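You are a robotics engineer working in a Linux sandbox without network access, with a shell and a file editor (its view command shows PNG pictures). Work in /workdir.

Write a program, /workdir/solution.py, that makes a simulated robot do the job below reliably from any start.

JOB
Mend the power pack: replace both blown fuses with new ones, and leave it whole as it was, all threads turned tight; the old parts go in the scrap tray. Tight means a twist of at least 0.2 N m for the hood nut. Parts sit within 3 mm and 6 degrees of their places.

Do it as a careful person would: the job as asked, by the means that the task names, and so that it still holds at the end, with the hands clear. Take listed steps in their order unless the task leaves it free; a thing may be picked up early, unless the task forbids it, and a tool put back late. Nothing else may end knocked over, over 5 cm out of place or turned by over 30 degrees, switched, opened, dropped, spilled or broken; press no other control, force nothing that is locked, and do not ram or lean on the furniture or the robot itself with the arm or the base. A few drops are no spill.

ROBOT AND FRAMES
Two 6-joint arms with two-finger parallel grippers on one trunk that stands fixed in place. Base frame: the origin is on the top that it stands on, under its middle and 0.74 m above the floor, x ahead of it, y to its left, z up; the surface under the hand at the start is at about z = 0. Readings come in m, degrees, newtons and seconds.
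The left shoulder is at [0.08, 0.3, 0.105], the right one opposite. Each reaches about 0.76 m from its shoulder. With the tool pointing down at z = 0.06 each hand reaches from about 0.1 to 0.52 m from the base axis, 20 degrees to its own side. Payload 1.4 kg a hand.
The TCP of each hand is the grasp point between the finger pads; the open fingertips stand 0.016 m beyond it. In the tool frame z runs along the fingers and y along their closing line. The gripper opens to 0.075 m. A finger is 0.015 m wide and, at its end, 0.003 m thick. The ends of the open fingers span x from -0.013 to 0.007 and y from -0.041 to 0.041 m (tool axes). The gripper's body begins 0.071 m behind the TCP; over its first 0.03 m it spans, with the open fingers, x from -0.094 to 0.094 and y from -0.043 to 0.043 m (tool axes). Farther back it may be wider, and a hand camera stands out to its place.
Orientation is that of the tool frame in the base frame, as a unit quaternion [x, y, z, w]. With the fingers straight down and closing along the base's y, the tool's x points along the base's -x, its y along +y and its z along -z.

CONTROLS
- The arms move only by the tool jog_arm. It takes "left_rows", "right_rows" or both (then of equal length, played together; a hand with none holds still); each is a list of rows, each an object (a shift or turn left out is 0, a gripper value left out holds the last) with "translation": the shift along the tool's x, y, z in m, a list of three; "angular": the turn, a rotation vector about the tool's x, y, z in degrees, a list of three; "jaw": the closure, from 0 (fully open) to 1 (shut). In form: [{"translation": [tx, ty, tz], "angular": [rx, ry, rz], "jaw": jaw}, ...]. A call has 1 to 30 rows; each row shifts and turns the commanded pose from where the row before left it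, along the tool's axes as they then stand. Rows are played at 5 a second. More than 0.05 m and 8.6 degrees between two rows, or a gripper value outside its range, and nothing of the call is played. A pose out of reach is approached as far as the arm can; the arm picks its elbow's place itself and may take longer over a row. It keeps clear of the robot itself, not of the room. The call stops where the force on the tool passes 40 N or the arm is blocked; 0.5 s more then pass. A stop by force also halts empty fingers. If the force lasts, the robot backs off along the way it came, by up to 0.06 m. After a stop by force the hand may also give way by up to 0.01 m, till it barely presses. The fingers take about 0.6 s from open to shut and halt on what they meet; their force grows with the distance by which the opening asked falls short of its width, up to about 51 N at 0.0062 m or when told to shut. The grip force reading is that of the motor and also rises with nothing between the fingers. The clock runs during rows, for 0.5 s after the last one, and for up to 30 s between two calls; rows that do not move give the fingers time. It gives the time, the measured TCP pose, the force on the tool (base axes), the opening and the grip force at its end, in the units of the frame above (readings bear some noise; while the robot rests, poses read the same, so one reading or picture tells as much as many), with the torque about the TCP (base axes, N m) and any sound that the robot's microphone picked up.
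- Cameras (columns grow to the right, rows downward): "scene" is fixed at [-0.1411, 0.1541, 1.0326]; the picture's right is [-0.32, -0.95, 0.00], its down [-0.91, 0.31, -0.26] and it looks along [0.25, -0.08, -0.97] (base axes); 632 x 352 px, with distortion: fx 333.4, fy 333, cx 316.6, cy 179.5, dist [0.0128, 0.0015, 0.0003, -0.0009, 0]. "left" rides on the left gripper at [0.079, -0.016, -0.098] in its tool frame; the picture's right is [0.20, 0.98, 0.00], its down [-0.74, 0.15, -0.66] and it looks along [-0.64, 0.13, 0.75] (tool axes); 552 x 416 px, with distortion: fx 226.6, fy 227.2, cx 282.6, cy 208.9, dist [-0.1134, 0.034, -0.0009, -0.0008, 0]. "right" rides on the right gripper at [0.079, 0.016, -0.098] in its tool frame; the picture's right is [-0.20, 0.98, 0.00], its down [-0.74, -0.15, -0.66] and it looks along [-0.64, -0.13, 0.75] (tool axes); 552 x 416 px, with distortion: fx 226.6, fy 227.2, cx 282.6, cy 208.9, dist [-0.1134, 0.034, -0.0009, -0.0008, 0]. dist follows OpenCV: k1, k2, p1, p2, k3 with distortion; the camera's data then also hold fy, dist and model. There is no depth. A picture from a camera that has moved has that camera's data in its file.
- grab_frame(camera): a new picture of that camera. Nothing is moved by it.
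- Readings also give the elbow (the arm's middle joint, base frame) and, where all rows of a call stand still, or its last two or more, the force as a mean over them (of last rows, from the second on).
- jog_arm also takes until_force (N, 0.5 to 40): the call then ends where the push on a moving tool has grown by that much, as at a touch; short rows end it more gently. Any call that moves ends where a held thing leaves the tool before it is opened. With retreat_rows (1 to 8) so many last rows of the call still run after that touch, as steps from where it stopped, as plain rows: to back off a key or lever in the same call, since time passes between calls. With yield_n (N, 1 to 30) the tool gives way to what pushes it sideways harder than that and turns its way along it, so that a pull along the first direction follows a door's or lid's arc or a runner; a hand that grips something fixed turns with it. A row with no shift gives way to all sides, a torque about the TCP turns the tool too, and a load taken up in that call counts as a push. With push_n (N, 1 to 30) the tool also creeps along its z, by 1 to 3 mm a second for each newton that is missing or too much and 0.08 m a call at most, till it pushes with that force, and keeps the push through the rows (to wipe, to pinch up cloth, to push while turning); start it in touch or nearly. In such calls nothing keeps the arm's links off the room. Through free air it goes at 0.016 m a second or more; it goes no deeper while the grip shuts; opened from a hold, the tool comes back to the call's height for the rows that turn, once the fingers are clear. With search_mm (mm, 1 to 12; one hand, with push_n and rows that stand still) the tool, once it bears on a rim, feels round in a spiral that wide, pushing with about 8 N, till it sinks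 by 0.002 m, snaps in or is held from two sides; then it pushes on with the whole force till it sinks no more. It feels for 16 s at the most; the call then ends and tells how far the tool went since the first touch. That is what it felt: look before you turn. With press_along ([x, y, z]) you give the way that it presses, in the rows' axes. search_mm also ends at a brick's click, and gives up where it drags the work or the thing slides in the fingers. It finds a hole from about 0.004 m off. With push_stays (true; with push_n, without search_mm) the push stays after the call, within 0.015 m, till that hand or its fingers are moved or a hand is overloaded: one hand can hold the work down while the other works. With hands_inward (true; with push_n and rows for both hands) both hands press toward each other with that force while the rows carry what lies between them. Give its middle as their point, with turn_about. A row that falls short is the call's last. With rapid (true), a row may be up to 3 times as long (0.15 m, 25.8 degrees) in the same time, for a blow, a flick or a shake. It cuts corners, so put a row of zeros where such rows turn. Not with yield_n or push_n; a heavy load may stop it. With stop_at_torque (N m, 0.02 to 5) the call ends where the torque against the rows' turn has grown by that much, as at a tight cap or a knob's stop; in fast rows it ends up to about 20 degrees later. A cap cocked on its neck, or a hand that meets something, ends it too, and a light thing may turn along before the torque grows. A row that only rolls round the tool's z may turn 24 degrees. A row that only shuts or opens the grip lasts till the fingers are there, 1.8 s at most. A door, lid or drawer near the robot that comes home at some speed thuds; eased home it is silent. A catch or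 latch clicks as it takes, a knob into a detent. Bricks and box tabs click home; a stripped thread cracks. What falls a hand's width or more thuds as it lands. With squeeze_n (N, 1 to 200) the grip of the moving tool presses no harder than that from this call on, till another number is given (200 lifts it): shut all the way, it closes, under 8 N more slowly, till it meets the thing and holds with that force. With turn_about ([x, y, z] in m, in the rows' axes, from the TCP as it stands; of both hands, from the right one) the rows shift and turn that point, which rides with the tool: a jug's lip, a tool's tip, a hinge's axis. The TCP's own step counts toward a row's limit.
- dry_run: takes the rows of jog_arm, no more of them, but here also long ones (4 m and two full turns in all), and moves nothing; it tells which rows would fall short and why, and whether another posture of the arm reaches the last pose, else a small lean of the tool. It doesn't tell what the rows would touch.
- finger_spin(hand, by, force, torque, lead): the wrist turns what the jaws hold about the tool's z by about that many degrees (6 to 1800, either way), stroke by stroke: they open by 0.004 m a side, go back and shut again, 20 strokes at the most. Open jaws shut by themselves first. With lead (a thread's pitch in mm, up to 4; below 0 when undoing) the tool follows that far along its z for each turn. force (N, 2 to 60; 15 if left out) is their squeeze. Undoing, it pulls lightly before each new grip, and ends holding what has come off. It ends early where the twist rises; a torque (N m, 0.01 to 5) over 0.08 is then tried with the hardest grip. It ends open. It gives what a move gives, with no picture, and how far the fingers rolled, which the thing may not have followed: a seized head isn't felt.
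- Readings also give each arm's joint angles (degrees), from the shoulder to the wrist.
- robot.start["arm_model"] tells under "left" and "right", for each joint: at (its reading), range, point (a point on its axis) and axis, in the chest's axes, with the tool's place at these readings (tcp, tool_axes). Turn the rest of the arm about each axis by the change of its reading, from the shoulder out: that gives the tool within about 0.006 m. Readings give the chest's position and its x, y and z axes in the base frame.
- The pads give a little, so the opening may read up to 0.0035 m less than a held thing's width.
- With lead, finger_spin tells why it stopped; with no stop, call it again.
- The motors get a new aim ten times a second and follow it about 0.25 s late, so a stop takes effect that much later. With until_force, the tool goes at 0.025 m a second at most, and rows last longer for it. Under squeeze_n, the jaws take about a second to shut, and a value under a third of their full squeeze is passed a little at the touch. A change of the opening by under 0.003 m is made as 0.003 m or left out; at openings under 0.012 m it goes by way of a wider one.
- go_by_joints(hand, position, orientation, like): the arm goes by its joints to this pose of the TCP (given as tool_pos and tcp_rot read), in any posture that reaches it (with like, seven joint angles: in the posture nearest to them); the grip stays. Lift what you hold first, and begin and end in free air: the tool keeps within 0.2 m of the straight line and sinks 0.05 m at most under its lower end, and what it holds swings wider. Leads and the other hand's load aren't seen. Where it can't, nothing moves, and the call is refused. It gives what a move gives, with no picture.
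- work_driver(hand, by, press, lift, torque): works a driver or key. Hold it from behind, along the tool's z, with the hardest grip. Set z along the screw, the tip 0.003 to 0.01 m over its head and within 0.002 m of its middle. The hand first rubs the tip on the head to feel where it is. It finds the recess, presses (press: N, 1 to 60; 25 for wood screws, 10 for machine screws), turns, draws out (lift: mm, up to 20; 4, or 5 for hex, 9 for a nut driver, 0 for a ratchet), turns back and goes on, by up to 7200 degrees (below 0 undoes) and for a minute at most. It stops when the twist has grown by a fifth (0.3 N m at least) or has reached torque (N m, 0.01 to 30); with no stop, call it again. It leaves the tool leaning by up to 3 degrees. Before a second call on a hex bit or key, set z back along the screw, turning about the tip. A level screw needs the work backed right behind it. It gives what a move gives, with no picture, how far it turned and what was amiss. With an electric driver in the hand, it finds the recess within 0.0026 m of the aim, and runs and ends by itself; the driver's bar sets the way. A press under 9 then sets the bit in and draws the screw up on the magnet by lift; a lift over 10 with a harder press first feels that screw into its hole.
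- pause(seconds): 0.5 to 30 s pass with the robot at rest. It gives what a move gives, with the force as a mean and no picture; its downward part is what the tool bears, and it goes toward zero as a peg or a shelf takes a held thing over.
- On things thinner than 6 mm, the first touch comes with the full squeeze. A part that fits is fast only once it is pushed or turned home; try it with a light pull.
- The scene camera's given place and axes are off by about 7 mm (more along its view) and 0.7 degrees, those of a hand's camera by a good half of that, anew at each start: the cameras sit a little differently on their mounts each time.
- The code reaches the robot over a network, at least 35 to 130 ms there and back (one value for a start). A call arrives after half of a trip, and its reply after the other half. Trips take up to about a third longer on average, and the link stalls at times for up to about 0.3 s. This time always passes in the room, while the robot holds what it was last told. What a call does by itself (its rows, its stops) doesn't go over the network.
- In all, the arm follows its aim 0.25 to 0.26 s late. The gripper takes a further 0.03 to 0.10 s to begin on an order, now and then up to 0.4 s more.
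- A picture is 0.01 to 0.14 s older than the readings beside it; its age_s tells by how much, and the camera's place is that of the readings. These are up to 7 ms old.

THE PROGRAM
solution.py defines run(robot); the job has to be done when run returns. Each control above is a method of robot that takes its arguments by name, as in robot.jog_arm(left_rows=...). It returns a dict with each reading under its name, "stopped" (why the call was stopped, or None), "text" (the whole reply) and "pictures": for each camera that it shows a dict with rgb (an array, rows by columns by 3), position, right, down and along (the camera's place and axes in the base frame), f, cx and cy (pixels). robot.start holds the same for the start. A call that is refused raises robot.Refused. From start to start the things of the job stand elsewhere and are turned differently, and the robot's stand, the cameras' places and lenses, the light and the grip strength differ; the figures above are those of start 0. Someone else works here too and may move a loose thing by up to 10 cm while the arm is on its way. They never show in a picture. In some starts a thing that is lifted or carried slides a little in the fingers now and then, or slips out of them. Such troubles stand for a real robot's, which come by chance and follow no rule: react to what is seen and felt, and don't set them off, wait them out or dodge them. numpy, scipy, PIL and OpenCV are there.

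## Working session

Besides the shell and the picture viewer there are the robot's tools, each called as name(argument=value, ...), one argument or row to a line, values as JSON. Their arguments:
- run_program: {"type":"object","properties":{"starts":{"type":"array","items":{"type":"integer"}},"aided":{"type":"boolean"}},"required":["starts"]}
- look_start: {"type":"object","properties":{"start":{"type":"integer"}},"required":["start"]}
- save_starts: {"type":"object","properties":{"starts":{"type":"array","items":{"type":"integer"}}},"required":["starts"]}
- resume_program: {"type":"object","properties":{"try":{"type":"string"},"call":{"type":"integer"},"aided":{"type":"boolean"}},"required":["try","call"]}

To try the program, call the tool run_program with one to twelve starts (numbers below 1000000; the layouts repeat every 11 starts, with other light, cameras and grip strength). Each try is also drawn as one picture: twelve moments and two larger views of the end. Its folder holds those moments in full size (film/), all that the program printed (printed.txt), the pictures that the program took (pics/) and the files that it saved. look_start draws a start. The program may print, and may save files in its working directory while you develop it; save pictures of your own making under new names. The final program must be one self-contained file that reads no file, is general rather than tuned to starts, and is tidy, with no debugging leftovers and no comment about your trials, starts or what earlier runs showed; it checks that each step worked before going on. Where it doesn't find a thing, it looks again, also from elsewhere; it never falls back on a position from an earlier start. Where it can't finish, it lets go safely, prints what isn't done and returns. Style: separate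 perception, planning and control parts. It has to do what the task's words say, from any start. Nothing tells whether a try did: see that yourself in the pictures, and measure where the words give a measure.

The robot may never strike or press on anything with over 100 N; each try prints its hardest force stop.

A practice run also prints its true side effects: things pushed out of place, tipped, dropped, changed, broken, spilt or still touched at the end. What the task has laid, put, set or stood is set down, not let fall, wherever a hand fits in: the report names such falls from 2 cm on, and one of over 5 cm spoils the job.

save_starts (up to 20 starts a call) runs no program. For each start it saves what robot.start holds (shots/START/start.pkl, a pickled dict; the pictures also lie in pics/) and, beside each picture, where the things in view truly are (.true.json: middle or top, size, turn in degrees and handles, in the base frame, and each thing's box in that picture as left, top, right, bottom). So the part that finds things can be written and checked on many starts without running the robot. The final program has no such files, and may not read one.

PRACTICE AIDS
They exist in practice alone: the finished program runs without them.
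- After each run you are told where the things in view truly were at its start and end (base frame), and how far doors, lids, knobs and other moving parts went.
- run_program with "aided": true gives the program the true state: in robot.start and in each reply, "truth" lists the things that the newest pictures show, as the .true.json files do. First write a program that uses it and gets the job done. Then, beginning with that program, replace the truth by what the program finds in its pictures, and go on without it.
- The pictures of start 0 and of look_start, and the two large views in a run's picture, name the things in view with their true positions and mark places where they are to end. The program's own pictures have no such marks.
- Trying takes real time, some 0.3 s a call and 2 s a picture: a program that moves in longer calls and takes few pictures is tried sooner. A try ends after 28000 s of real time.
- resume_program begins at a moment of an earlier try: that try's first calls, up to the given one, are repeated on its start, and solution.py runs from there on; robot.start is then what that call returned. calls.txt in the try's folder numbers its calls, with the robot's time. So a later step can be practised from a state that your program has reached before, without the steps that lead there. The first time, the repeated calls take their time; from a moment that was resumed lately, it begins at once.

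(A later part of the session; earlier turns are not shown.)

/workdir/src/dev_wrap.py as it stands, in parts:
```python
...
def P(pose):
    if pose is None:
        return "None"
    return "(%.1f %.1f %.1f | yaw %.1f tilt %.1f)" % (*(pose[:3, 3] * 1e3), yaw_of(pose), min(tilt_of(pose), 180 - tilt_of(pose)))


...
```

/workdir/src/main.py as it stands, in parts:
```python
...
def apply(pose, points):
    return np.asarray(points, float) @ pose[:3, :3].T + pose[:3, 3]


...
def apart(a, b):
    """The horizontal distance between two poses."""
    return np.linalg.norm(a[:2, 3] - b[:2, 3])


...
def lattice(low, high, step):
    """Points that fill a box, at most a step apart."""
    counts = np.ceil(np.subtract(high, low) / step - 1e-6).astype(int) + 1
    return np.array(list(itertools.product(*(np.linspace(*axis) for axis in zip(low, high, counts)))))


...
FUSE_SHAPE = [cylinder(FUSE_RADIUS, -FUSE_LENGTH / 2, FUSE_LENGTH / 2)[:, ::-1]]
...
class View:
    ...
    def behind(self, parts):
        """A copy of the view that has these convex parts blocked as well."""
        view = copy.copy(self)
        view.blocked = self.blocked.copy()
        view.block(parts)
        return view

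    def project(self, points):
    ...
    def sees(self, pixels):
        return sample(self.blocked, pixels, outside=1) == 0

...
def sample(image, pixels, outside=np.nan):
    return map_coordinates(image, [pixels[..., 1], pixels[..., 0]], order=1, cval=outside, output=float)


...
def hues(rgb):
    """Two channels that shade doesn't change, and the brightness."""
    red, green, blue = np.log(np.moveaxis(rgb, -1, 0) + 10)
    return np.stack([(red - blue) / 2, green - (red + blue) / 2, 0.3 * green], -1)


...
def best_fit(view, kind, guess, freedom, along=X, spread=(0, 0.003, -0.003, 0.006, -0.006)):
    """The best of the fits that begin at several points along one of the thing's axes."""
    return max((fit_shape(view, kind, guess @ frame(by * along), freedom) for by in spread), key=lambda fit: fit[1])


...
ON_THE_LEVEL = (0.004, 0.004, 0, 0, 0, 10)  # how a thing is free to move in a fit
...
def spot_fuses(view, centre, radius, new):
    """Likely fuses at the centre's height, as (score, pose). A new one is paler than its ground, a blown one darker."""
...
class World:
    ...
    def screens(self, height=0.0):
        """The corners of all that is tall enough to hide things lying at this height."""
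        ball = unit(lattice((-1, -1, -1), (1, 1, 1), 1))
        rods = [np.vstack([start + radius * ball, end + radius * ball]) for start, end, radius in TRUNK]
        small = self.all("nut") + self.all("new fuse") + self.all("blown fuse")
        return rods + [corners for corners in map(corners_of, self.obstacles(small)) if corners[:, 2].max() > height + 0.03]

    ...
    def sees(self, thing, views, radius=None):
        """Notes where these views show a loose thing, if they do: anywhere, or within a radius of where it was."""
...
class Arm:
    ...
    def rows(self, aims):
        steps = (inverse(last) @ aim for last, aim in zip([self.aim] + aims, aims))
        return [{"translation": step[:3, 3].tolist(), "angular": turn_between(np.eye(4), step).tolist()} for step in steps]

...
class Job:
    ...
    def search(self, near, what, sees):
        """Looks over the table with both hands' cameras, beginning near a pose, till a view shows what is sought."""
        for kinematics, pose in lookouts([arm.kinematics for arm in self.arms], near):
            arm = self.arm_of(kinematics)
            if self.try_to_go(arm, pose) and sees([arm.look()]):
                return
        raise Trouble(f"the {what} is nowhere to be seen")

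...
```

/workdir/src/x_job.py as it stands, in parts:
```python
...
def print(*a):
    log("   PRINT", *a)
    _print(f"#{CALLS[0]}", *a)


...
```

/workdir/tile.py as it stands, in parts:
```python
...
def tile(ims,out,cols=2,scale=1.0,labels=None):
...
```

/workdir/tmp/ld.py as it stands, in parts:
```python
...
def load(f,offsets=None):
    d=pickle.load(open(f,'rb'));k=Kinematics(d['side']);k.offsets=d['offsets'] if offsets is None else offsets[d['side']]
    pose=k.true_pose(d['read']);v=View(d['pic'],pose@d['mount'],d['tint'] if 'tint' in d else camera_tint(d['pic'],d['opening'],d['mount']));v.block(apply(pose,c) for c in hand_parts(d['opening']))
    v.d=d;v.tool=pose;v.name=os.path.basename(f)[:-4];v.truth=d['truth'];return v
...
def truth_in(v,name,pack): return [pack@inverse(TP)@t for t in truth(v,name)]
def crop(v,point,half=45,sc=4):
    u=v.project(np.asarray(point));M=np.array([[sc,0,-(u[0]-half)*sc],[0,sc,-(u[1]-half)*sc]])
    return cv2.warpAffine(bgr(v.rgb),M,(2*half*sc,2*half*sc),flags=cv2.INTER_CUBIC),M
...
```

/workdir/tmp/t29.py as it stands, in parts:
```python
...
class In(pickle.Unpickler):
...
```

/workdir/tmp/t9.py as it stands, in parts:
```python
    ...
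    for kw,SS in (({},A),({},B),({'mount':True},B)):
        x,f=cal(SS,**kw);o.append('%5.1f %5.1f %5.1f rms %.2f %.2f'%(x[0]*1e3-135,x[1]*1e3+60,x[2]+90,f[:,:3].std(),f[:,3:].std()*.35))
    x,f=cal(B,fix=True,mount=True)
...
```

```bash
cd /workdir/src; cat p5_job.py
```

```text
# ======================================================================================
# The job
# ======================================================================================

ATTEMPTS = 8
HOOD_LIFT = 0.063
OBSTRUCTED = 0.0092  # a touch this far above a surface is not the surface
NUT_SEATS = [frame((*stud[:2], NUT_SEATED)) for stud in STUDS]
FUSE_SEATS = [frame(holder) for holder in HOLDERS]


class Job:
    def __init__(self, robot):
        self.robot = robot
        self.arms = [Arm(robot, side) for side in ("left", "right")]
        self.hood = Thing("hood")
        self.nuts, self.blown, self.new = ([Thing(kind), Thing(kind)] for kind in ("nut", "blown fuse", "new fuse"))
        self.world = World(things=[self.hood, *self.nuts, *self.blown, *self.new])
        self.views = []  # of the first look round
        self.tours = 0

    def steps(self):
        """All that is to be done, as (what, how, with which thing)."""
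        def twice(what, how, things):
            return [(what.format(which), how, thing) for which, thing in zip(("first", "second"), things)]

        return [("draw the hands back", self.draw_back),
                ("find the pack", self.find_pack),
                ("find the tray and the new fuses", self.map_table),
                *twice("take the {} nut off", self.remove_nut, self.nuts),
                ("take the hood off", self.open_pack),
                *twice("put the {} blown fuse in the tray", self.scrap_fuse, self.blown),
                *twice("fit the {} new fuse", self.fit_fuse, self.new),
                ("put the hood back", self.fit_hood),
                *twice("screw the {} nut tight", self.fit_nut, self.nuts)]

    def attempt(self, what, how, *things):
        """Does one step, starting it afresh from wherever things are after a trouble. Returns whether it got done."""
        for failures in range(ATTEMPTS):
            try:
                if failures:
                    self.get_clear()
                how(*things)
                return True
            except (Trouble, self.robot.Refused) as trouble:
                print(f"Trying to {what}: {trouble}.")
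        return False

    # ---- moving ----------------------------------------------------------------------

    def arm_of(self, kinematics):
        return next(arm for arm in self.arms if arm.kinematics is kinematics)

    def arm_near(self, pose):
        return min(self.arms, key=lambda arm: apart(pose, frame(arm.kinematics.base)))

    def withdraw(self, arm):
        home = station(arm.kinematics, *HOME)
        if apart(arm.pose, home) > 0.03 and not arm.go(home, self.world):
            raise Trouble(f"the {arm.side} hand finds no way back")

    def try_to_go(self, arm, goal, opening=None, then=()):
        """Takes one hand to a goal, with the other one out of its way. Returns whether there was a way."""
        if goal is None:
            return False
        self.withdraw(next(other for other in self.arms if other is not arm))
        return arm.go(goal, self.world, opening, then)

    def hover(self, arm, tool, height, opening=None):
        """Takes a hand to above a pose on the pack."""
        if not self.try_to_go(arm, within_reach(arm.kinematics, shifted(tool, height * Z)), opening):
            raise Trouble(f"the {arm.side} hand finds no way to the pack")

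    def get_clear(self):
        """Lets go of what is mounted and lifts the hands out of where they were at work."""
        for arm in self.arms:
            arm.stop_pressing()
            if arm.is_shut and arm.held is None:
                arm.release(arm.opening + 0.012)
            rise = min(HOOD_LIFT, LOOKOUT_HEIGHT + 0.017 * (arm.held is self.hood) - arm.pose[2, 3])
            if rise > 0.01:
                arm.move(within_reach(arm.kinematics, shifted(arm.pose, rise * Z)), step=0.008)

    def draw_back(self):
        for arm in self.arms:
            arm.leave_start()

    def finish(self):
        for arm in self.arms:
            if arm.held is not None:
                self.park(arm)
            self.withdraw(arm)

    def let_go(self):
        """Lowers what is still held onto whatever is under it."""
        for arm in self.arms:
            if arm.held is not None:
                arm.press(shifted(arm.pose, (HEIGHT_AT_REST[arm.held.kind] - arm.held.pose[2, 3] - 0.007) * Z), until_force=6)
                arm.stop_pressing()
                arm.release(arm.opening + 0.012)
                arm.back_off(0.05)

    # ---- looking ---------------------------------------------------------------------

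    def find_pack(self):
        """Looks round, finds the pack and measures the joints' offsets on it."""
        shots, sightings = [], []
        aside = (0, 12, -12, 22, -22)[self.tours % 5]
        self.tours += 1
        for arm, (bearing, radius, spin) in itertools.product(self.arms, TOUR):
            if self.try_to_go(arm, station(arm.kinematics, bearing + aside / 2, radius, spin - aside), FULL_OPENING):
                shots.append((arm, arm.read, arm.look()))
        pack = find_pack([view for _, _, view in shots])
        if pack is None:
            raise Trouble("the pack is not in sight")
        self.note_closed_pack(pack)
        self.note_table([view for _, _, view in shots])
        for arm in reversed(self.arms):
            for pose in pack_lookouts(arm.kinematics, pack):
                if self.try_to_go(arm, pose):
                    shots.append((arm, arm.read, arm.look()))
                    hood = find_hood(shots[-1][2], pack, radius=0.05)
                    if hood is not None:
                        sightings.append((arm.kinematics, arm.read, inverse(hood) @ arm.pose))
            if sum(kinematics is arm.kinematics for kinematics, _, _ in sightings) < 2:
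                raise Trouble(f"the {arm.side} camera doesn't make out the hood")
        self.note_closed_pack(calibrate_joints(sightings, pack))
        for arm, read, view in shots:
            view.pose = arm.kinematics.true_pose(read) @ arm.mount
        self.views = [view for _, _, view in shots]

    def note_closed_pack(self, pose):
        """Its front is taken to face the robot till it is open. The hood's x points away from the arm that lifts it."""
        world = self.world
        world.pack = aligned(pose, level((0, 0, 0), -90))
        world.mount(self.hood, inverse(world.pack) @ facing(self.arm_near(pose).kinematics, pose) @ HALF_TURN)
        for nut, seat in zip(self.nuts, NUT_SEATS):
            world.mount(nut, seat)

    def note_table(self, views):
        world = self.world
        world.leaflet = None
        world.table = TableMap([view.behind(world.screens()) for view in views])
        world.leaflet = world.table.find_leaflet()

    def map_table(self):
        world = self.world
        self.note_table(self.views)
        score, rest = max((find_slab(view.behind(world.screens()), woodenness, REST_HALF, REST_BASE, view.eye, 0.2)
                           for view in self.views), key=lambda found: found[0])
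        world.rest = rest if score > 0.72 else None
        if not world.sees_tray(self.views):
            self.search(world.pack, "tray", world.sees_tray)
        for fuse in self.new:
            fuse.pose = world.pack
            if not world.sees(fuse, self.views):
                self.search_for(fuse)

    def search(self, near, what, sees):
        """Looks over the table with both hands' cameras, beginning near a pose, till a view shows what is sought."""
        for kinematics, pose in lookouts([arm.kinematics for arm in self.arms], near):
            arm = self.arm_of(kinematics)
            if self.try_to_go(arm, pose) and sees([arm.look()]):
                return
        raise Trouble(f"the {what} is nowhere to be seen")

    def search_for(self, thing):
        thing.place = None
        self.search(thing.pose, thing.kind, lambda views: self.world.sees(thing, views))

    def look_at_pack(self, arm):
        """A view, and the pack's pose as this arm has it in this posture. The hand stays where it is."""
        world, known, start = self.world, self.world.pack, arm.pose
        for by in (0, 0.015 * Z, 0.02 * (Z + X), 0.02 * (Z - X)):
            if np.any(by):
                arm.move(within_reach(arm.kinematics, shifted(start, by)))
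            view = arm.look()
            pose = world.sight_pack(view)
            if pose is None:
                pose = world.sight_pack(view, far=True)
            if pose is not None:
                break
        else:
            self.get_clear()
            self.search(known, "pack", lambda views: world.sight_pack(views[0], far=True) is not None)
            raise Trouble(f"the {arm.side} camera didn't make out the pack")
        if apart(pose, known) > 0.015:
            raise Trouble("the pack has been moved")
        if np.any(by):
            arm.move(start)
        return view, pose

    def slide_of_held(self, arm, view):
        """Measures where the held thing is in the fingers. Returns by how much that has changed."""
        thing = arm.held
        if thing.kind == "hood":
            pose = find_hood(view, thing.pose, radius=0.015, turns=4)
        else:
            along_pads = np.abs(arm.hold[0, :3].round())
            pose, share = best_fit(view, thing.kind, thing.pose, (*0.003 * along_pads, 0, 0, 0), along_pads)
            pose = pose if share > 0.35 else None
        if pose is None:
            return np.inf
        slide = np.linalg.norm(pose[:3, 3] - thing.pose[:3, 3])
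        arm.carry(thing, inverse(arm.pose) @ pose, arm.is_square)
        return slide

    # ---- picking up and setting down -------------------------------------------------

    def approach(self, thing, arms):
        """Takes a hand to just short of a loose thing, for the best grasp that can be reached."""
        for some in (arms, [arm for arm in self.arms if arm not in arms]):
            for kinematics, grasp in plan_grasps(self.world, thing, [arm.kinematics for arm in some])[:30]:
                arm, tool = self.arm_of(kinematics), grasp.tool(thing)
                if self.try_to_go(arm, backed_off(kinematics, tool, 0.05), grasp.opening, then=[tool]):
                    return arm, grasp
        raise Trouble(f"no hand gets at the {thing.kind}")

    def close_in(self, arm, grasp, thing):
        """Comes down on a thing in stages, looking at each. Returns whether it is still where the grasp was planned."""
        planned = thing.pose
        for distance in (0.025, 0.01, None):
            view = arm.look()
            if not self.world.sees(thing, [view], 0.13) and not self.world.hides(view, thing):
                thing.place = None
                return False
            if np.linalg.norm(thing.pose[:3, 3] - planned[:3, 3]) > 0.009 or np.linalg.norm(turn_between(planned, thing.pose)) > 15:
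                return False
            if distance is not None:
                arm.reach(grasp.tool(thing) @ frame(-distance * Z))
        return True

    def touch_down(self, arm, grasp, thing):
        """Feels for the surface under a thing. If that is higher or lower than thought, so is the thing on its line of sight."""
        sight = apply(arm.pose, arm.mount[:3, 3]) - thing.pose[:3, 3]
        for _ in range(3):
            rise = arm.touch(grasp.tool(thing)) - grasp.standoff
            if rise > OBSTRUCTED:
                raise Trouble(f"a finger came down on the {thing.kind}")
            thing.pose = shifted(thing.pose, sight * rise / sight[2])
            if abs(rise) < 0.002:
                return
            arm.reach(shifted(grasp.tool(thing), (0.006 + grasp.standoff) * Z))
        arm.touch(grasp.tool(thing))

    def pick_up(self, thing, arms):
        """Picks up a loose thing, with one of these arms if they can. Returns the arm."""
        for _ in range(ATTEMPTS):
            if thing.place is None:
                self.search_for(thing)
            if thing.place == "pack":
                raise Trouble(f"the {thing.kind} sits on the pack")
            arm, grasp = self.approach(thing, arms)
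            if self.close_in(arm, grasp, thing):
                break
            arm.back_off(0.04)
        else:
            raise Trouble(f"the {thing.kind} isn't where it was seen")
        if thing.kind == "hood":
            arm.move(grasp.tool(thing))
        else:
            self.touch_down(arm, grasp, thing)
        self.take_hold(arm, grasp, thing)
        arm.back_off(0.04)
        return arm

    def take_hold(self, arm, grasp, thing):
        arm.grip(NutWork.SQUEEZE if thing.kind == "nut" else 200)
        check_width(arm, grasp.width, thing.kind)
        arm.carry(thing, grasp.hold(thing, arm.pose), grasp.is_square(thing.kind))
        self.slide_of_held(arm, arm.look())
        if thing.kind == "new fuse":
            arm.is_square &= ClipWork.suits(arm.hold)

    def set_down(self, arm, places, surface, still_there=lambda: True):
        """Sets the held thing down at the best of these places, unless a last look from above speaks against it."""
        thing, world = arm.held, self.world
        opening = arm.opening + 0.012
        for tool in plan_set_downs(world, arm.kinematics, thing, arm.hold, opening, places)[:30]:
            if self.try_to_go(arm, backed_off(arm.kinematics, tool, 0.05), then=[tool]):
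                break
        else:
            raise Trouble(f"there is no place for the {thing.kind}")
        if not still_there():
            return
        arm.move(shifted(tool, 0.012 * Z))
        if arm.touch(tool) > OBSTRUCTED:
            raise Trouble(f"something is in the way of the {thing.kind}")
        arm.press(shifted(arm.pose, 0.002 * Z))  # so that the fingers don't drag the surface along as they open
        arm.release(opening, surface)
        thing.pose = levelled(thing.pose, world.surfaces()[surface][0][2, 3] + HEIGHT_AT_REST[thing.kind])
        arm.back_off(0.05)
        if not world.sees(thing, [arm.look()], 0.13):
            self.search_for(thing)

    def park(self, arm, taker=None):
        """Sets the held thing down on the table, within reach of the arm that is to take it from there."""
        self.set_down(arm, table_places(self.world, arm.held, arm.kinematics, (taker or arm).kinematics), "table")

    def fetch(self, thing, arms, square=True):
        """Gets a loose thing into one of these hands, by way of the table if the first grasp won't do. Returns the arm."""
        for _ in range(ATTEMPTS):
            arm = next((arm for arm in self.arms if arm.held is thing), None) or self.pick_up(thing, arms)
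            if arm in arms and (arm.is_square or not square):
                return arm
            self.park(arm, arm if arm in arms else arms[0])
        raise Trouble(f"there is no good grasp of the {thing.kind}")

    def put_aside(self, thing, arm):
        for _ in range(ATTEMPTS):
            if thing.place == "table":
                return
            self.park(self.fetch(thing, [arm], square=False))
        raise Trouble(f"the {thing.kind} doesn't stay on the table")

    # ---- taking the pack apart -------------------------------------------------------

    def remove_nut(self, nut):
        arm = self.arm_near(self.world.pack @ nut.seat)
        if nut.place == "pack":
            self.get_round_nut(arm, nut).undo()
            arm.back_off(0.02)
        self.put_aside(nut, arm)

    def get_round_nut(self, arm, nut):
        """Brings the open fingers down on both sides of a nut on its stud."""
        yaw = yaw_over_stud(arm.kinematics, self.world.pack, nut.pose)
        self.hover(arm, NutWork(arm, nut, nut.pose[:3, 3]).tool(yaw), 0.025, NutWork.OPENING)
        view, pack = self.look_at_pack(arm)
        pose, share = fit_shape(view, "nut", pack @ inverse(self.world.pack) @ nut.pose, ON_THE_LEVEL)
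        if share < 0.4:
            nut.place = None
            raise Trouble("the nut isn't on its stud")
        nut.pose = levelled(pose, nut.pose[2, 3])
        work = NutWork(arm, nut, nut.pose[:3, 3])
        arm.move(work.tool(yaw, 0.002), step=0.008)
        return work

    def remove_hood(self):
        """Ends with a look at the open pack from where the hood is held over it, and returns that."""
        hood, world = self.hood, self.world
        arm = self.arm_near(world.pack)
        if hood.place == "pack":
            self.hover(arm, HOOD_GRASP.tool(hood), 0.03, HOOD_GRASP.opening)
            hood.pose = self.look_at_pack(arm)[1] @ hood.seat
            arm.reach(HOOD_GRASP.tool(hood), tolerance=0.001)
            self.take_hold(arm, HOOD_GRASP, hood)
            arm.move(shifted(arm.pose, HOOD_LIFT * Z), step=0.007)
            self.slide_of_held(arm, arm.look())
        self.put_aside(hood, arm)
        self.hover(arm, HOOD_GRASP.tool(Thing("hood", world.pack @ hood.seat)), 0.045, FULL_OPENING)
        return self.look_at_pack(arm)

    def open_pack(self):
        """The clips tell which side is the pack's front."""
        view, pack = self.remove_hood()
        if clips_seen(view, pack @ HALF_TURN) > clips_seen(view, pack):
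            self.world.turn_pack_round()
        for fuse, seat in zip(self.blown, FUSE_SEATS):
            self.world.mount(fuse, seat)

    def scrap_fuse(self, fuse):
        world = self.world
        arm = self.arm_near(world.tray)
        if fuse.place == "pack":
            self.pull_fuse(arm, fuse)
        for _ in range(ATTEMPTS):
            if fuse.place == "tray":
                return
            self.fetch(fuse, [arm], square=False)
            self.set_down(arm, tray_places(world, fuse), "tray", lambda: self.tray_unmoved(arm))
        raise Trouble("the blown fuse doesn't get into the tray")

    def pull_fuse(self, arm, fuse):
        self.hover(arm, ClipWork(arm, fuse.pose).tool(), 0.03, ClipWork.OPENING)
        arm.reach(ClipWork(arm, self.look_at_pack(arm)[1] @ fuse.seat).tool(up=0.013))
        ClipWork(arm, self.look_at_pack(arm)[1] @ fuse.seat).pull(fuse)

    def tray_unmoved(self, arm):
        known = self.world.tray
        if not self.world.sees_tray([arm.look()]):
            self.search(known, "tray", self.world.sees_tray)
            return False
        return apart(known, self.world.tray) < 0.008 and np.linalg.norm(turn_between(known, self.world.tray)) < 10

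    # ---- putting it together again ---------------------------------------------------

    def fit_fuse(self, fuse):
        world = self.world
        if fuse.place != "pack":
            arm = self.fetch(fuse, self.arms)
            fuse.seat = min(world.free_seats(FUSE_SEATS, fuse), key=lambda seat: apart(world.pack @ seat, frame(arm.kinematics.base)))
            self.insert_fuse(arm, fuse)
        else:
            arm = self.arm_near(fuse.pose)
            self.hover(arm, ClipWork(arm, fuse.pose).tool(), 0.03, ClipWork.OPENING)
        view, pack = self.look_at_pack(arm)
        if not shows_new_fuse(view, pack @ fuse.seat):
            fuse.place = None
            raise Trouble("the new fuse isn't in its holder")

    def insert_fuse(self, arm, fuse):
        self.hover(arm, ClipWork(arm, self.world.pack @ fuse.seat).ready(), 0.02)
        for _ in range(2):
            view, pack = self.look_at_pack(arm)
            if 0.002 < self.slide_of_held(arm, view) < np.inf:
                arm.is_square = False
                raise Trouble("the fuse has slid in the fingers")
            work = ClipWork(arm, pack @ fuse.seat)
            arm.reach(work.ready())
        arm.is_square = False  # a push that fails twists it in the fingers
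        work.push_in()
        arm.release(work.OPENING)
        self.world.mount(fuse, fuse.seat)
        arm.back_off(0.025)

    def fit_hood(self):
        hood = self.hood
        arm = self.arm_near(self.world.pack)
        seat = self.remove_hood()[1] @ hood.seat
        seat = levelled(seat, seat[2, 3])
        self.fetch(hood, [arm])
        self.hover(arm, seat @ inverse(arm.hold), HOOD_LIFT)
        for radius, angle in [(0, 0)] + [(0.002, angle) for angle in range(0, 360, 60)]:
            for height in (HOOD_LIFT, 0.017)[radius > 0:]:
                if self.slide_of_held(arm, arm.look()) == np.inf:
                    raise Trouble("the hood can't be made out in the fingers")
                tool = shifted(seat, radius * heading(angle)) @ inverse(arm.hold)
                arm.reach(shifted(tool, height * Z))
            arm.press(shifted(tool, -0.004 * Z))
            if arm.pose[2, 3] < tool[2, 3] + 0.003:
                break
        else:
            raise Trouble("the hood doesn't go over the studs")
        arm.stop_pressing()
        arm.release(HOOD_GRASP.opening)
        self.world.mount(hood, hood.seat)
        arm.back_off(0.04)
        seen = self.look_at_pack(arm)[1]
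        if seen[2, 3] - seat[2, 3] > 0.003 or tilt_of(seen) > 3:
            raise Trouble("the hood doesn't sit flat")

    def fit_nut(self, nut):
        arm = self.arm_near(self.world.pack @ nut.seat)
        if nut.place == "pack":
            work = self.get_round_nut(arm, nut)
            work.regrip(work.high, work.SQUEEZE)
        else:
            work = self.set_on_stud(arm, nut)
        if not work.do_up():
            work.undo()
            raise Trouble("the nut jammed short of its seat")
        arm.back_off(0.025)

    def set_on_stud(self, arm, nut):
        world = self.world
        self.fetch(nut, [arm])
        seat = min(world.free_seats(NUT_SEATS, nut), key=lambda seat: apart(seat, nut.seat))
        on_stud = levelled(world.pack @ seat, NUT_FREE)
        tool = level(on_stud[:3, 3], yaw_over_stud(arm.kinematics, world.pack, on_stud) + 180) @ inverse(arm.hold)
        self.hover(arm, tool, 0.03)
        view, pack = self.look_at_pack(arm)
        if self.slide_of_held(arm, view) > 0.0012:
            arm.is_square = False
            raise Trouble("the nut has slid in the fingers")
        stud = levelled(seat, STUD_TOP)
        tip, share = fit_shape(view, "stud", pack @ stud, (0.0015, 0.0015, 0, 0, 0, 0), reaches=(3, 2, 1.5))
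        stud = inverse(pack) @ tip if share > 0.4 else stud
        arm.move(shifted(tool, 0.012 * Z), step=0.008)
        tip = self.look_at_pack(arm)[1] @ stud
        work = NutWork(arm, nut, tip[:3, 3] + (NUT_FREE - STUD_TOP) * Z)
        work.start_thread()
        return work


def run(robot):
    job = Job(robot)
    steps = job.steps()
    while steps and job.attempt(*steps[0]):
        steps.pop(0)
    if not job.attempt("get the hands clear", job.finish):
        job.attempt("let go", job.let_go)
    print("Not done: " + "; ".join(step[0] for step in steps) if steps else "The power pack is mended.")
```

```bash
cd /workdir/src; cat x_job.py; cat build.py rs.sh; cat ../tmp/ld.py ../tmp/t29.py ../tmp/t60.py ../tmp/lg.py
```

```text
ATTEMPTS = 3
_print = print


def print(*a):
    log("   PRINT", *a)
    _print(f"#{CALLS[0]}", *a)


RESUME = None
_fs, _bf = fit_shape, best_fit


def best_fit(view, kind, guess, *a, **k):
    import sys
    out = _bf(view, kind, guess, *a, **k)
    if not sys._getframe(1).f_code.co_name.startswith(("<", "find_small")):
        log("   best_fit", kind, "moved", ((inverse(guess) @ out[0])[:3, 3] * 1e3).round(1), "%.2f" % out[1])
    return out


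def fit_shape(view, kind, guess, *a, **k):
    import sys
    out = _fs(view, kind, guess, *a, **k)
    if not sys._getframe(1).f_code.co_name.startswith(("<", "find_small")):
        log("   fit_shape", kind, "moved", ((inverse(guess) @ out[0])[:3, 3] * 1e3).round(1), "%.2f" % out[1])
    return out


traced(Job, "slide_of_held", lambda o: "%.1f" % (o * 1e3))
traced(NutWork, "do_up")
traced(ClipWork, "push_in")
_sees = World.sees


def sees(self, thing, views, radius=None):
    ok = _sees(self, thing, views, radius)
    log("   sees", thing.kind, ok, thing.place, P(thing.pose))
    return ok


World.sees = sees
traced(World, "sees_tray")
traced(Job, "approach", lambda o: (o[0].side, o[1]))
_detour = WayFinder.detour


def detour(self):
    t = time.process_time()
    way = _detour(self)
    log("   detour room %.0f" % (self.step * 1e3 - 10), way and len(way), "%.1fs" % (time.process_time() - t))
    return way


WayFinder.detour = detour
_press = Arm.press


def press(self, goal, *a, **k):
    import sys
    out = _press(self, goal, *a, **k)
    f = sys._getframe(1)
    if f.f_code.co_name in ("find_end_stop", "push_in"):
        w = f.f_locals["self"]
        log("   clip along %.1f lateral %.1f rise %.1f" % (*(inverse(w.seat) @ self.held.pose)[:2, 3] * 1e3, w.rise() * 1e3))
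    return out


Arm.press = press
traced(Arm, "touch", lambda o: "%.1f" % (o * 1e3))


def show_truth():
    if TRUTH[0]:
        log("   TRUTH", *["%s%s%s/%s" % (o["name"].replace("power pack ", "").replace(" ", ""), [round(x * 1e3) for x in o["centre"]], o["yaw"], o["tilt"])
                          for o in TRUTH[0] if "centre" in o and "leaflet" not in o["name"]])


def run(robot):
    robot = Proxy(robot)
    first = 0
    if RESUME:
        job, first, CALLS[0] = load_state(RESUME, robot)
    else:
        job = Job(robot)
    try:
        for i, (what, how, *things) in enumerate(job.steps()):
            if i < first:
                continue
            views, job.views = job.views, job.views if i < 3 else []
            dump_state((job, i, CALLS[0]), f"step{i}_{CALLS[0]}.p")
            job.views = views
            STEP_START[0] = CALLS[0]
            log("=====", i, what, "call", CALLS[0])
            ok = job.attempt(what, how, *things)
            log("   time", robot.last.get("t"))
            show_truth()
            if not ok:
                print("FAILED", i, what)
                return
        job.attempt("finish", job.finish)
        print("done", CALLS[0])
    except Exception:
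        print("step", i, traceback.format_exc()[-300:])
import glob,sys,os
os.chdir('/workdir/src')
s=''.join(open(f).read() for f in sorted(glob.glob('p[0-9]_*.py'))).rstrip()+'\n'
open('main.py','w').write(s)
if 'final' in sys.argv: open('/workdir/solution.py','w').write(s)
elif len(sys.argv)>1: open('/workdir/solution.py','w').write(s+open('dev_wrap.py').read()+'\n'+open(sys.argv[1]).read())
#!/bin/bash
# usage: rs.sh RUN STEP   (no args: no resume)
cd /workdir/src
if [ -z "$1" ]; then sed -i 's|^RESUME = .*|RESUME = None|' x_job.py; else f=$(ls /workdir/runs/$1*/step$2_*.p | tail -1); echo $f; sed -i "s|^RESUME = .*|RESUME = '$f'|" x_job.py; fi
python3 build.py x_job.py
import sys,time,json,glob,pickle,os; sys.path.insert(0,'/workdir/src'); sys.path.insert(0,'/workdir')
from main import *
from tile import tile
np.set_printoptions(precision=4,suppress=True,linewidth=170)
def P(pose):
    if pose is None: return "None"
    return "(%.1f %.1f %.1f | yaw %.1f tilt %.1f)" % (*(pose[:3, 3] * 1e3), yaw_of(pose), min(tilt_of(pose), 180 - tilt_of(pose)))
def load(f,offsets=None):
    d=pickle.load(open(f,'rb'));k=Kinematics(d['side']);k.offsets=d['offsets'] if offsets is None else offsets[d['side']]
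    pose=k.true_pose(d['read']);v=View(d['pic'],pose@d['mount'],d['tint'] if 'tint' in d else camera_tint(d['pic'],d['opening'],d['mount']));v.block(apply(pose,c) for c in hand_parts(d['opening']))
    v.d=d;v.tool=pose;v.name=os.path.basename(f)[:-4];v.truth=d['truth'];return v
def survey_views(run,cal=True):
    pack,off=pickle.load(open(run+'/calib.p','rb'))
    return pack,[load(f,off if cal else {'left':np.zeros(6),'right':np.zeros(6)}) for f in sorted(glob.glob(run+'/*_run.pkl'))]
def bgr(rgb): return np.clip(rgb,0,255).astype(np.uint8)[:,:,::-1].copy()
def truth(v,name):
    return [level(t['centre'],t['yaw']) for t in v.truth if t['name']==name and 'centre' in t]
TP=level((0.135,-0.06,0),-90)
def truth_in(v,name,pack): return [pack@inverse(TP)@t for t in truth(v,name)]
def crop(v,point,half=45,sc=4):
    u=v.project(np.asarray(point));M=np.array([[sc,0,-(u[0]-half)*sc],[0,sc,-(u[1]-half)*sc]])
    return cv2.warpAffine(bgr(v.rgb),M,(2*half*sc,2*half*sc),flags=cv2.INTER_CUBIC),M
def dots(im,M,px,col=(0,0,255)):
    for p in np.reshape(px,(-1,2)):
        q=M[:,:2]@p+M[:,2];cv2.circle(im,(int(round(q[0])),int(round(q[1]))),1,col,-1)
def true_world(vs,pack):
    w=World(pack=pack);w.things.append(Thing('hood',pack));fs={}
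    for v in vs:
        for t in truth_in(v,'scrap tray',pack): w.tray=shifted(t,-t[2,3]*Z)
        for t in truth_in(v,'fuse rest',pack): w.rest=shifted(t,-t[2,3]*Z)
        for t in truth_in(v,'power pack leaflet',pack): w.leaflet=shifted(t,-t[2,3]*Z)@frame((0,-0.096,0))
        for t in truth_in(v,'new fuse',pack): fs[tuple(t[:3,3].round(3))]=t
    w.fuses=list(fs.values());return w
def rel(a,b):
    if a is None: return 'None'
    d=inverse(b)@a;return '(%5.1f %5.1f %5.1f %5.1f)'%(*(d[:3,3]*1e3),(yaw_of(d)+90)%180-90)
from ld import *
import main
class Refused(Exception): pass
class In(pickle.Unpickler):
    def persistent_load(self,key): return None if key=='robot' else getattr(main,key)
def state(f): return In(open(glob.glob('/workdir/runs/'+f)[0],'rb')).load()[0]
if __name__=='__main__':
    job=state('039_start7/step6*');w=job.world;ims=[]
    for n in sorted(glob.glob('/workdir/runs/039_start7/*tray_unmoved.pkl'))[:2]:
        v=load(n).behind(w.screens());plan=Plan.around(np.array([0.19,0.155,0.011]),0.12,0.001);rgb,seen=plan.lay_out(v)
        ims+=[bgr(rgb*(0.4+0.6*seen[...,None])),np.dstack([(redness(rgb)*255).astype(np.uint8)]*3)]
    print(P(w.tray));tile(ims,'a.png',4,1)
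from t29 import *
ims=[]
for run,ns in (('045_start31',(293,296,299)),('045_start24',(296,299,302))):
    w=state(run+'/step8*').world
    for f in [f for f in sorted(glob.glob('/workdir/runs/%s/[0-9]*.pkl'%run)) if int(os.path.basename(f)[:3])>=ns[0]-3][:3]:
        v=load(f);T=[t for t in truth_in(v,'new fuse',w.pack) if t[0,3]>0.3 and t[2,3]<0.01]
        if not T: continue
        t=T[0];sp=spot_fuses(v,t[:3,3],0.04,True)
        print(run,v.name,P(t),[('%.2f'%s,P(p),'%.2f'%best_fit(v,'new fuse',p,ON_THE_LEVEL)[1]) for s,p in sp])
        im,M=crop(v,t[:3,3],40,4);H=hues(v.smooth())
        h=cv2.warpAffine(np.clip((H-H.mean((0,1)))*400+128,0,255).astype(np.uint8),M,im.shape[:2]);ims.append(np.vstack([im,h]))
tile(ims,'a.png',6,1)
# usage: lg.py RUN_start from to [exclude-regex]
import sys,re,glob
f=glob.glob('/workdir/runs/'+sys.argv[1].replace(':','_start')+'/log.txt')[0];a,b=int(sys.argv[2]),int(sys.argv[3]);n=0
ex=sys.argv[4] if len(sys.argv)>4 else r'settle<|dry:|look \d|TRUTH|slide_of'
for l in open(f):
    m=re.match(r'#(\d+)|   look (\d+)',l)
    if m: n=int(m.group(1) or m.group(2))
    if a<=n<=b and not re.search(ex,l):
        l=re.sub(r'stopped in row.*?: (.{22}).*',r'STOP \1',l.rstrip());l=re.sub(r' \d+\.\d\ds$','',l)
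        l=l.replace('press<move<','mv<').replace('go<try_to_go<','go<').replace('press<','').replace('<insert_fuse','').replace(' | yaw',' y').replace(' tilt ',' t').replace('   ',' ')
        print(l[:150])
```

```bash
cd /workdir/src; python3 build.py; cd ../tmp; python3 t60.py; cat ../src/dev_wrap.py
```

```text
045_start31 293_l_set_down (347.4 233.3 5.0 | yaw 179.6 tilt 0.0) [('0.34', '(339.4 238.8 5.0 | yaw 0.0 tilt 0.0)', '0.49')]
045_start31 296_l_search (347.4 233.3 5.0 | yaw 179.6 tilt 0.0) [('0.32', '(337.9 241.8 5.0 | yaw 0.0 tilt 0.0)', '0.61')]
045_start31 299_l_search (347.4 233.3 5.0 | yaw 179.6 tilt 0.0) [('0.36', '(343.9 238.8 5.0 | yaw 0.0 tilt 0.0)', '0.70')]
045_start24 295_l_set_down (323.8 253.7 5.0 | yaw -30.3 tilt 0.0) [('0.41', '(291.8 263.7 5.0 | yaw 90.0 tilt 0.0)', '0.36'), ('0.39', '(321.8 259.2 5.0 | yaw 150.0 tilt 0.0)', '0.63')]
045_start24 298_l_search (323.8 253.7 5.0 | yaw -30.3 tilt 0.0) [('0.32', '(320.3 260.7 5.0 | yaw 150.0 tilt 0.0)', '0.53')]
045_start24 301_l_search (323.8 253.7 5.0 | yaw -30.3 tilt 0.0) [('0.38', '(267.8 292.2 5.0 | yaw 90.0 tilt 0.0)', '0.53'), ('0.31', '(267.8 274.2 5.0 | yaw 90.0 tilt 0.0)', '0.33')]


# ---------------------------------------------------------------- development wrapper
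import glob, os, pickle, time, traceback
np.set_printoptions(precision=4, suppress=True, linewidth=200)
CALLS = [0]
TRUTH = [None]
STEP_START = [0]


def log(*a):
    with open("log.txt", "a") as f:
        f.write(" ".join(map(str, a)) + "\n")


def P(pose):
    if pose is None:
        return "None"
    return "(%.1f %.1f %.1f | yaw %.1f tilt %.1f)" % (*(pose[:3, 3] * 1e3), yaw_of(pose), min(tilt_of(pose), 180 - tilt_of(pose)))


class Proxy:
    def __init__(self, robot):
        self._r = robot
        self.start, self.Refused = robot.start, robot.Refused
        TRUTH[0] = robot.start.get("truth")

    def __getattr__(self, name):
        def call(**kw):
            r = getattr(self._r, name)(**kw)
            CALLS[0] += 1
            if CALLS[0] > STEP_START[0] + 170:
                raise RuntimeError("too many calls in this step")
            self.last = r
            if r.get("truth") is not None:
                TRUTH[0] = r["truth"]
            if name == "dry_run" and "fall short" in r["text"]:
                log("   dry:", r["text"][:110])
            return r
        return call


_play, _look = Arm.play, Arm.look


def play(self, aims, opening=None, **options):
    import sys
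    names, f = [], sys._getframe(1)
    while f is not None and len(names) < 4:
        if not f.f_code.co_name.startswith(("<", "_wrapped")):
            names.append(f.f_code.co_name)
        f = f.f_back
    try:
        return _play(self, aims, opening, **options)
    finally:
        r, s = self.robot.last, self.side
        f1 = lambda v: " ".join("%.1f" % x for x in v)
        p = self.pose
        log(f"#{CALLS[0]} {s[0]} {'<'.join(names[:3])} {len(aims)} ({f1(p[:3, 3] * 1e3)} y{wrapped(yaw_of(p) - 180):.0f} t{180 - tilt_of(p):.1f}) lag", f1((aims[-1][:3, 3] - self.read[:3, 3]) * 1e3),
            "/ %.1f" % turn_between(self.read, aims[-1])[2], "Fz", r[s + "_force"][2], "Tz", r[s + "_ft_torque"][2], "w%.1f g%.0f" % (self.opening * 1e3, r[s + "_grasp_force"]),
            r["stopped"] or "", r.get("heard", ""))


def look(self):
    import sys
    view = _look(self)
    r = self.robot.last
    tag = sys._getframe(1).f_code.co_name
    view.truth, view.name = r.get("truth"), f"{CALLS[0]:03d}_{self.side[0]}_{tag}"
    pickle.dump({"pic": r["pictures"][self.side], "truth": r.get("truth"), "side": self.side, "read": self.read, "mount": self.mount,
                 "offsets": self.kinematics.offsets.copy(), "opening": self.opening, "tint": self.tint, "pose": self.pose,
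                 "held": None if self.held is None else self.held.kind, "hold": self.hold}, open(view.name + ".pkl", "wb"))
    log("   look", view.name)
    return view


Arm.play, Arm.look = play, look


def traced(owner, name, show=lambda out: out):
    inner = owner[name] if isinstance(owner, dict) else getattr(owner, name)

    def _wrapped(*a, **k):
        t = time.process_time()
        out = inner(*a, **k)
        log(f"   {name} ->", show(out), "%.2fs" % (time.process_time() - t))
        return out
    if isinstance(owner, dict):
        owner[name] = _wrapped
    else:
        setattr(owner, name, _wrapped)


for _n in ("find_hood", "find_board", "calibrate_joints"):
    traced(globals(), _n, P)


def dump_state(state, name):
    class Out(pickle.Pickler):
        def persistent_id(self, o):
            if isinstance(o, Proxy):
                return "robot"
            if isinstance(o, type) and globals().get(o.__name__) is o and o.__module__ == Proxy.__module__:
                return o.__name__
    with open(name, "wb") as f:
        Out(f).dump(state)


def load_state(name, robot):
    class In(pickle.Unpickler):
        def persistent_load(self, key):
            return robot if key == "robot" else globals()[key]
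    return In(open(name, "rb")).load()
```

View /workdir/tmp/a.png

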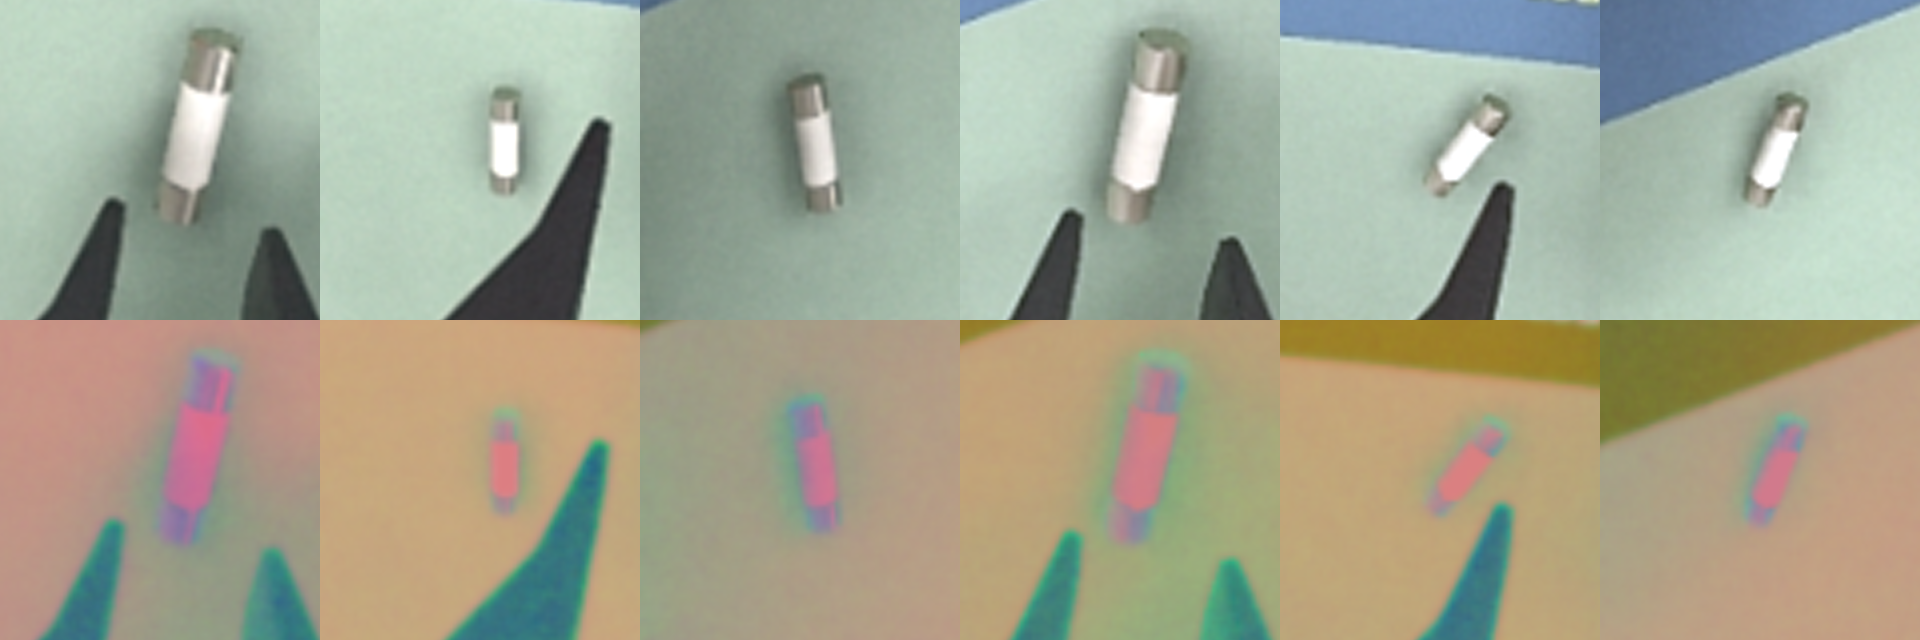

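```bash
cd /workdir/tmp; cat t47.py; cat t27.py; ls /workdir/runs | tr '\n' ' '; du -sh /workdir/runs; df -h /workdir | tail -1
```

```text
from t29 import *
job=state('040_start4/step8*');w=job.world
v=load(glob.glob('/workdir/runs/040_start4/246_*.pkl')[0]);f=job.new[0]
print(P(f.pose),P(w.leaflet),P(w.tray))
print([(round(c,2),P(p),s) for c,p,s in w.locate(v,'new fuse',f.pose,0.13)])
vb=v.behind(w.screens(0));print([(s,P(p)) for s,p in spot_fuses(vb,f.pose[:3,3],0.13,True)],[(s,P(p)) for s,p in spot_fuses(v,f.pose[:3,3],0.13,True)])
print([(s,P(p)) for s,p in find_small(vb,'new fuse',f.pose[:3,3],0.13)])
tile([bgr(vb.rgb*(1-0.6*vb.blocked[...,None]))],'a.png',1,1.5)
t=time.process_time();v.behind(w.screens(0));print(time.process_time()-t)
r=pixel_rays(v.blocked.shape,tuple(v.lens.ravel()),tuple(v.distortion)).T
px=v.project(apply(v.pose,r)).reshape(416,552,2);print(np.abs(px-np.indices((416,552))[::-1].transpose(1,2,0)).max())
from ld import *
ims=[]
fs=sorted(glob.glob('/workdir/runs/037_start6/3[4-9]*close*.pkl'))
for f in [fs[1],fs[2],fs[5]]+sorted(glob.glob('/workdir/runs/037_start6/358*.pkl')):
    v=load(f);c=np.array([-0.02,-0.12,0.005])
    s=spot_fuses(v,c,0.03,True);fd=find_small(v,'new fuse',c,0.03)
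    print(v.name,[(round(float(a),2),P(b)) for a,b in s],[(round(float(a),2),P(b)) for a,b in fd])
    im,M=crop(v,c,48,5)
    if fd: dots(im,M,project_edges(v,outline(v,FUSE_SHAPE[0],fd[0][1]),fd[0][1])[0])
    ims.append(im)
tile(ims,'a.png',2,1)
002_start1 003_start0 004_start6 007_start0 007_start5 007_start6 007_start8 008_start6 009_start6 010_start6 011_start6 012_start6 013_start6 014_start6 015_start6 016_start6 017_start0 017_start5 017_start6 018_start6 019_start6 020_start6 021_start6 022_start6 023_start6 024_start6 025_start6 026_start6 027_start6 028_start1 028_start10 029_start11 029_start12 029_start13 029_start14 029_start15 029_start16 029_start17 029_start18 029_start19 029_start20 029_start21 030_start6 031_start6 032_start6 033_start6 034_start6 035_start6 036_start6 037_start6 038_start6 039_start4 039_start7 040_start0 040_start1 040_start10 040_start2 040_start3 040_start4 040_start5 040_start7 040_start8 040_start9 041_start8 042_start9 043_start9 044_start8 045_start22 045_start23 045_start24 045_start25 045_start26 045_start27 045_start28 045_start29 045_start30 045_start31 045_start32 4.0G	/workdir/runs
/dev/vda        252G  5.6G   76G   7% /
```

```bash
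cd /workdir/tmp; cat > t61.py <<'E'
# data set of looks: (file, state file)
from t29 import *
import re,random
random.seed(1)
items=[]
for run in sorted(glob.glob('/workdir/runs/04[05]_*')):
    steps=sorted((int(re.search(r'_(\d+)\.p',s).group(1)),s) for s in glob.glob(run+'/step*.p'))
    for f in sorted(glob.glob(run+'/[0-9]*.pkl')):
        n=int(os.path.basename(f)[:3])
        st=[s for c,s in steps if c<=n and int(re.search(r'step(\d+)',s).group(1))>=3]
        if st: items.append((f,st[-1]))
print(len(items));from collections import Counter
print(Counter(os.path.basename(f)[6:-4] for f,s in items))
pickle.dump(items,open('items.p','wb'))
E
python3 t61.py
cat > t62.py <<'E'
from t29 import *
items=pickle.load(open('items.p','rb'))
W={}
def world(s):
    if s not in W: W[s]=In(open(s,'rb')).load()[0].world
    return W[s]
def body_caps(view,pose):
    g=view.rgb.min(2)
    def med(xs): return np.median(sample(g,view.project(apply(pose,np.vstack([lattice((x-0.003,-0.002,0),(x+0.003,0.002,0),0.001) for x in xs]))),0))+10
    return med((-0.003,0.003))/med((-0.0145,0.0145))
if __name__=='__main__':
    ims=[];out=[]
    for f,s in items[::3]:
        v=load(f);w=world(s)
        for kind in ('new fuse','blown fuse'):
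            for t in truth_in(v,kind,w.pack):
                if t[2,3]>0.025: continue
                vb=v.behind(w.screens(t[2,3]))
                if vb.sees(v.project(apply(t,FUSE_SHAPE[0]))).mean()<1: continue
                sp=spot_fuses(vb,t[:3,3],0.012,kind=='new fuse')
                sp=[(sc,p) for sc,p in sp if apart(p,t)<0.02]
                if not sp: print(f[-35:],kind,'missed',P(t),'%.2f'%np.linalg.norm(v.eye-t[:3,3]));continue
                p,sh=best_fit(vb,kind,sp[0][1],ON_THE_LEVEL)
                out.append((kind,sp[0][0],sh,body_caps(v,p),np.linalg.norm(v.eye-t[:3,3]),f,t))
    pickle.dump(out,open('o62.p','wb'))
    for kind in ('new fuse','blown fuse'):
        a=np.array([o[1:5] for o in out if o[0]==kind]);print(kind,len(a));print(np.percentile(a,(0,2,10,50,90,98,100),axis=0))
E
time python3 t62.py
```

```text
865
Counter({'look_at_pack': 301, 'close_in': 182, 'search': 116, 'set_down': 115, 'take_hold': 67, 'tray_unmoved': 37, 'find_pack': 21, 'remove_hood': 20, 'fit_hood': 6})
r/runs/045_start24/301_l_search.pkl new fuse missed (323.8 253.7 5.0 | yaw -30.3 tilt 0.0) 0.31
r/runs/045_start24/329_l_search.pkl new fuse missed (323.8 253.7 5.0 | yaw -30.3 tilt 0.0) 0.31
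r/runs/045_start24/375_l_search.pkl new fuse missed (323.8 253.7 5.0 | yaw -30.3 tilt 0.0) 0.29
r/runs/045_start24/384_l_search.pkl new fuse missed (323.8 253.7 5.0 | yaw -30.3 tilt 0.0) 0.35
r/runs/045_start24/393_l_search.pkl new fuse missed (323.8 253.7 5.0 | yaw -30.3 tilt 0.0) 0.34
r/runs/045_start24/406_l_search.pkl new fuse missed (323.8 253.7 5.0 | yaw -30.3 tilt 0.0) 0.30
uns/045_start27/328_l_take_hold.pkl blown fuse missed (198.1 144.3 9.0 | yaw 5.2 tilt 0.0) 0.26
runs/045_start27/367_l_close_in.pkl blown fuse missed (198.1 144.3 9.0 | yaw 5.2 tilt 0.0) 0.26
r/runs/045_start31/305_l_search.pkl new fuse missed (347.4 233.3 5.0 | yaw 179.6 tilt 0.0) 0.33
new fuse 108
[[0.3183 0.4242 0.7609 0.1435]
 [0.3305 0.5323 1.0042 0.1442]
 [0.4306 0.6701 1.0991 0.1564]
 [0.8554 0.8874 1.3487 0.2508]
 [0.9774 1.     1.6172 0.3976]
 [0.9898 1.     1.7929 0.4536]
 [0.9981 1.0133 1.9065 0.4765]]
blown fuse 96
[[0.3341 0.3905 0.5275 0.1613]
 [0.3761 0.5662 0.5463 0.166 ]
 [0.4824 0.639  0.5697 0.1846]
 [0.8454 0.8175 0.6519 0.2499]
 [0.929  0.9529 0.9876 0.2854]
 [0.9497 0.9851 1.2412 0.4214]
 [0.9734 1.     1.8362 0.4344]]
real	1m9.163s
user	1m45.421s
sys	0m0.660s
```

```bash
cd /workdir/tmp; cat > t63.py <<'E'
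from t62 import *
out=pickle.load(open('o62.p','rb'))
ims=[];rows=[]
for kind,sc,sh,bc,d,f,t in out:
    v=load(f);sp=spot_fuses(v,t[:3,3],0.012,kind=='new fuse');sp=[s for s in sp if apart(s[1],t)<0.02]
    if not sp: continue
    p,_=best_fit(v,kind,sp[0][1],ON_THE_LEVEL)
    def med(pts): return np.median([sample(v.rgb[...,c],v.project(apply(p,pts)),0) for c in range(3)],axis=1)
    body=med(lattice((-0.006,-0.002,0),(0.006,0.002,0),0.001));caps=med(np.vstack([lattice((x-0.003,-0.002,0),(x+0.003,0.002,0),0.001) for x in (-0.0145,0.0145)]))
    ground=med(np.vstack([lattice((-0.02,y,0),(0.02,y,0),0.002) for y in (-0.015,0.015)]))
    rows.append((kind,sc,sh,body,caps,ground,crop(v,p[:3,3],30,3)[0]))
pickle.dump(rows,open('o63.p','wb'))
for kind in ('new fuse','blown fuse'):
    R=[r for r in rows if r[0]==kind];print(kind)
    a=np.array([[r[3].max()/r[5].max(),r[3].min()/r[5].min(),*hues(r[3])[:2],*hues(r[4])[:2],*hues(r[5])[:2]] for r in R]);print(np.percentile(a,(0,2,10,50,90,98,100),axis=0))
    R.sort(key=lambda r:r[1]*r[2]);
    for r in R[:20]:
        im=r[6];cv2.putText(im,'%.2f %.2f'%(r[1],r[2]),(2,14),0,0.5,(0,0,255),1);ims.append(im)
tile(ims,'a.png',10,1)
E
time python3 t63.py
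```

```text
new fuse
[[ 1.1178  1.1868 -0.0179 -0.0383 -0.0395 -0.0366 -0.2472 -0.0231]
 [ 1.2178  1.4081 -0.0173 -0.023  -0.0275 -0.0179 -0.2423 -0.0171]
 [ 1.2789  1.5782 -0.0042 -0.0127 -0.0073 -0.0052 -0.2365 -0.011 ]
 [ 1.582   2.4517  0.0057 -0.      0.0329  0.0106 -0.2187 -0.0002]
 [ 2.0502  2.9128  0.0283  0.0103  0.053   0.0324 -0.0167  0.0874]
 [ 2.8441  3.316   0.0593  0.0146  0.0803  0.0389  0.0073  0.1014]
 [ 3.1549  4.7281  0.0668  0.0197  0.1088  0.0881  0.2478  0.1019]]
blown fuse
[[ 0.193   0.2317  0.009  -0.1943  0.0861 -0.3568  0.2066 -0.5526]
 [ 0.2386  0.4392  0.0128 -0.1617  0.0994 -0.3376  0.2408 -0.5506]
 [ 0.2626  0.5365  0.0182 -0.0812  0.1064 -0.1998  0.3118 -0.5385]
 [ 0.337   0.8098  0.0409 -0.0491  0.1416 -0.0468  0.4781 -0.452 ]
 [ 0.402   1.0587  0.0981 -0.0317  0.245  -0.023   0.5844 -0.3182]
 [ 0.4191  1.099   0.2003 -0.0227  0.3926 -0.0126  0.6326 -0.2533]
 [ 0.56    1.3748  0.2479 -0.0173  0.4145 -0.0105  0.6396 -0.2347]]
real	0m49.633s
user	1m11.997s
sys	0m0.120s
```

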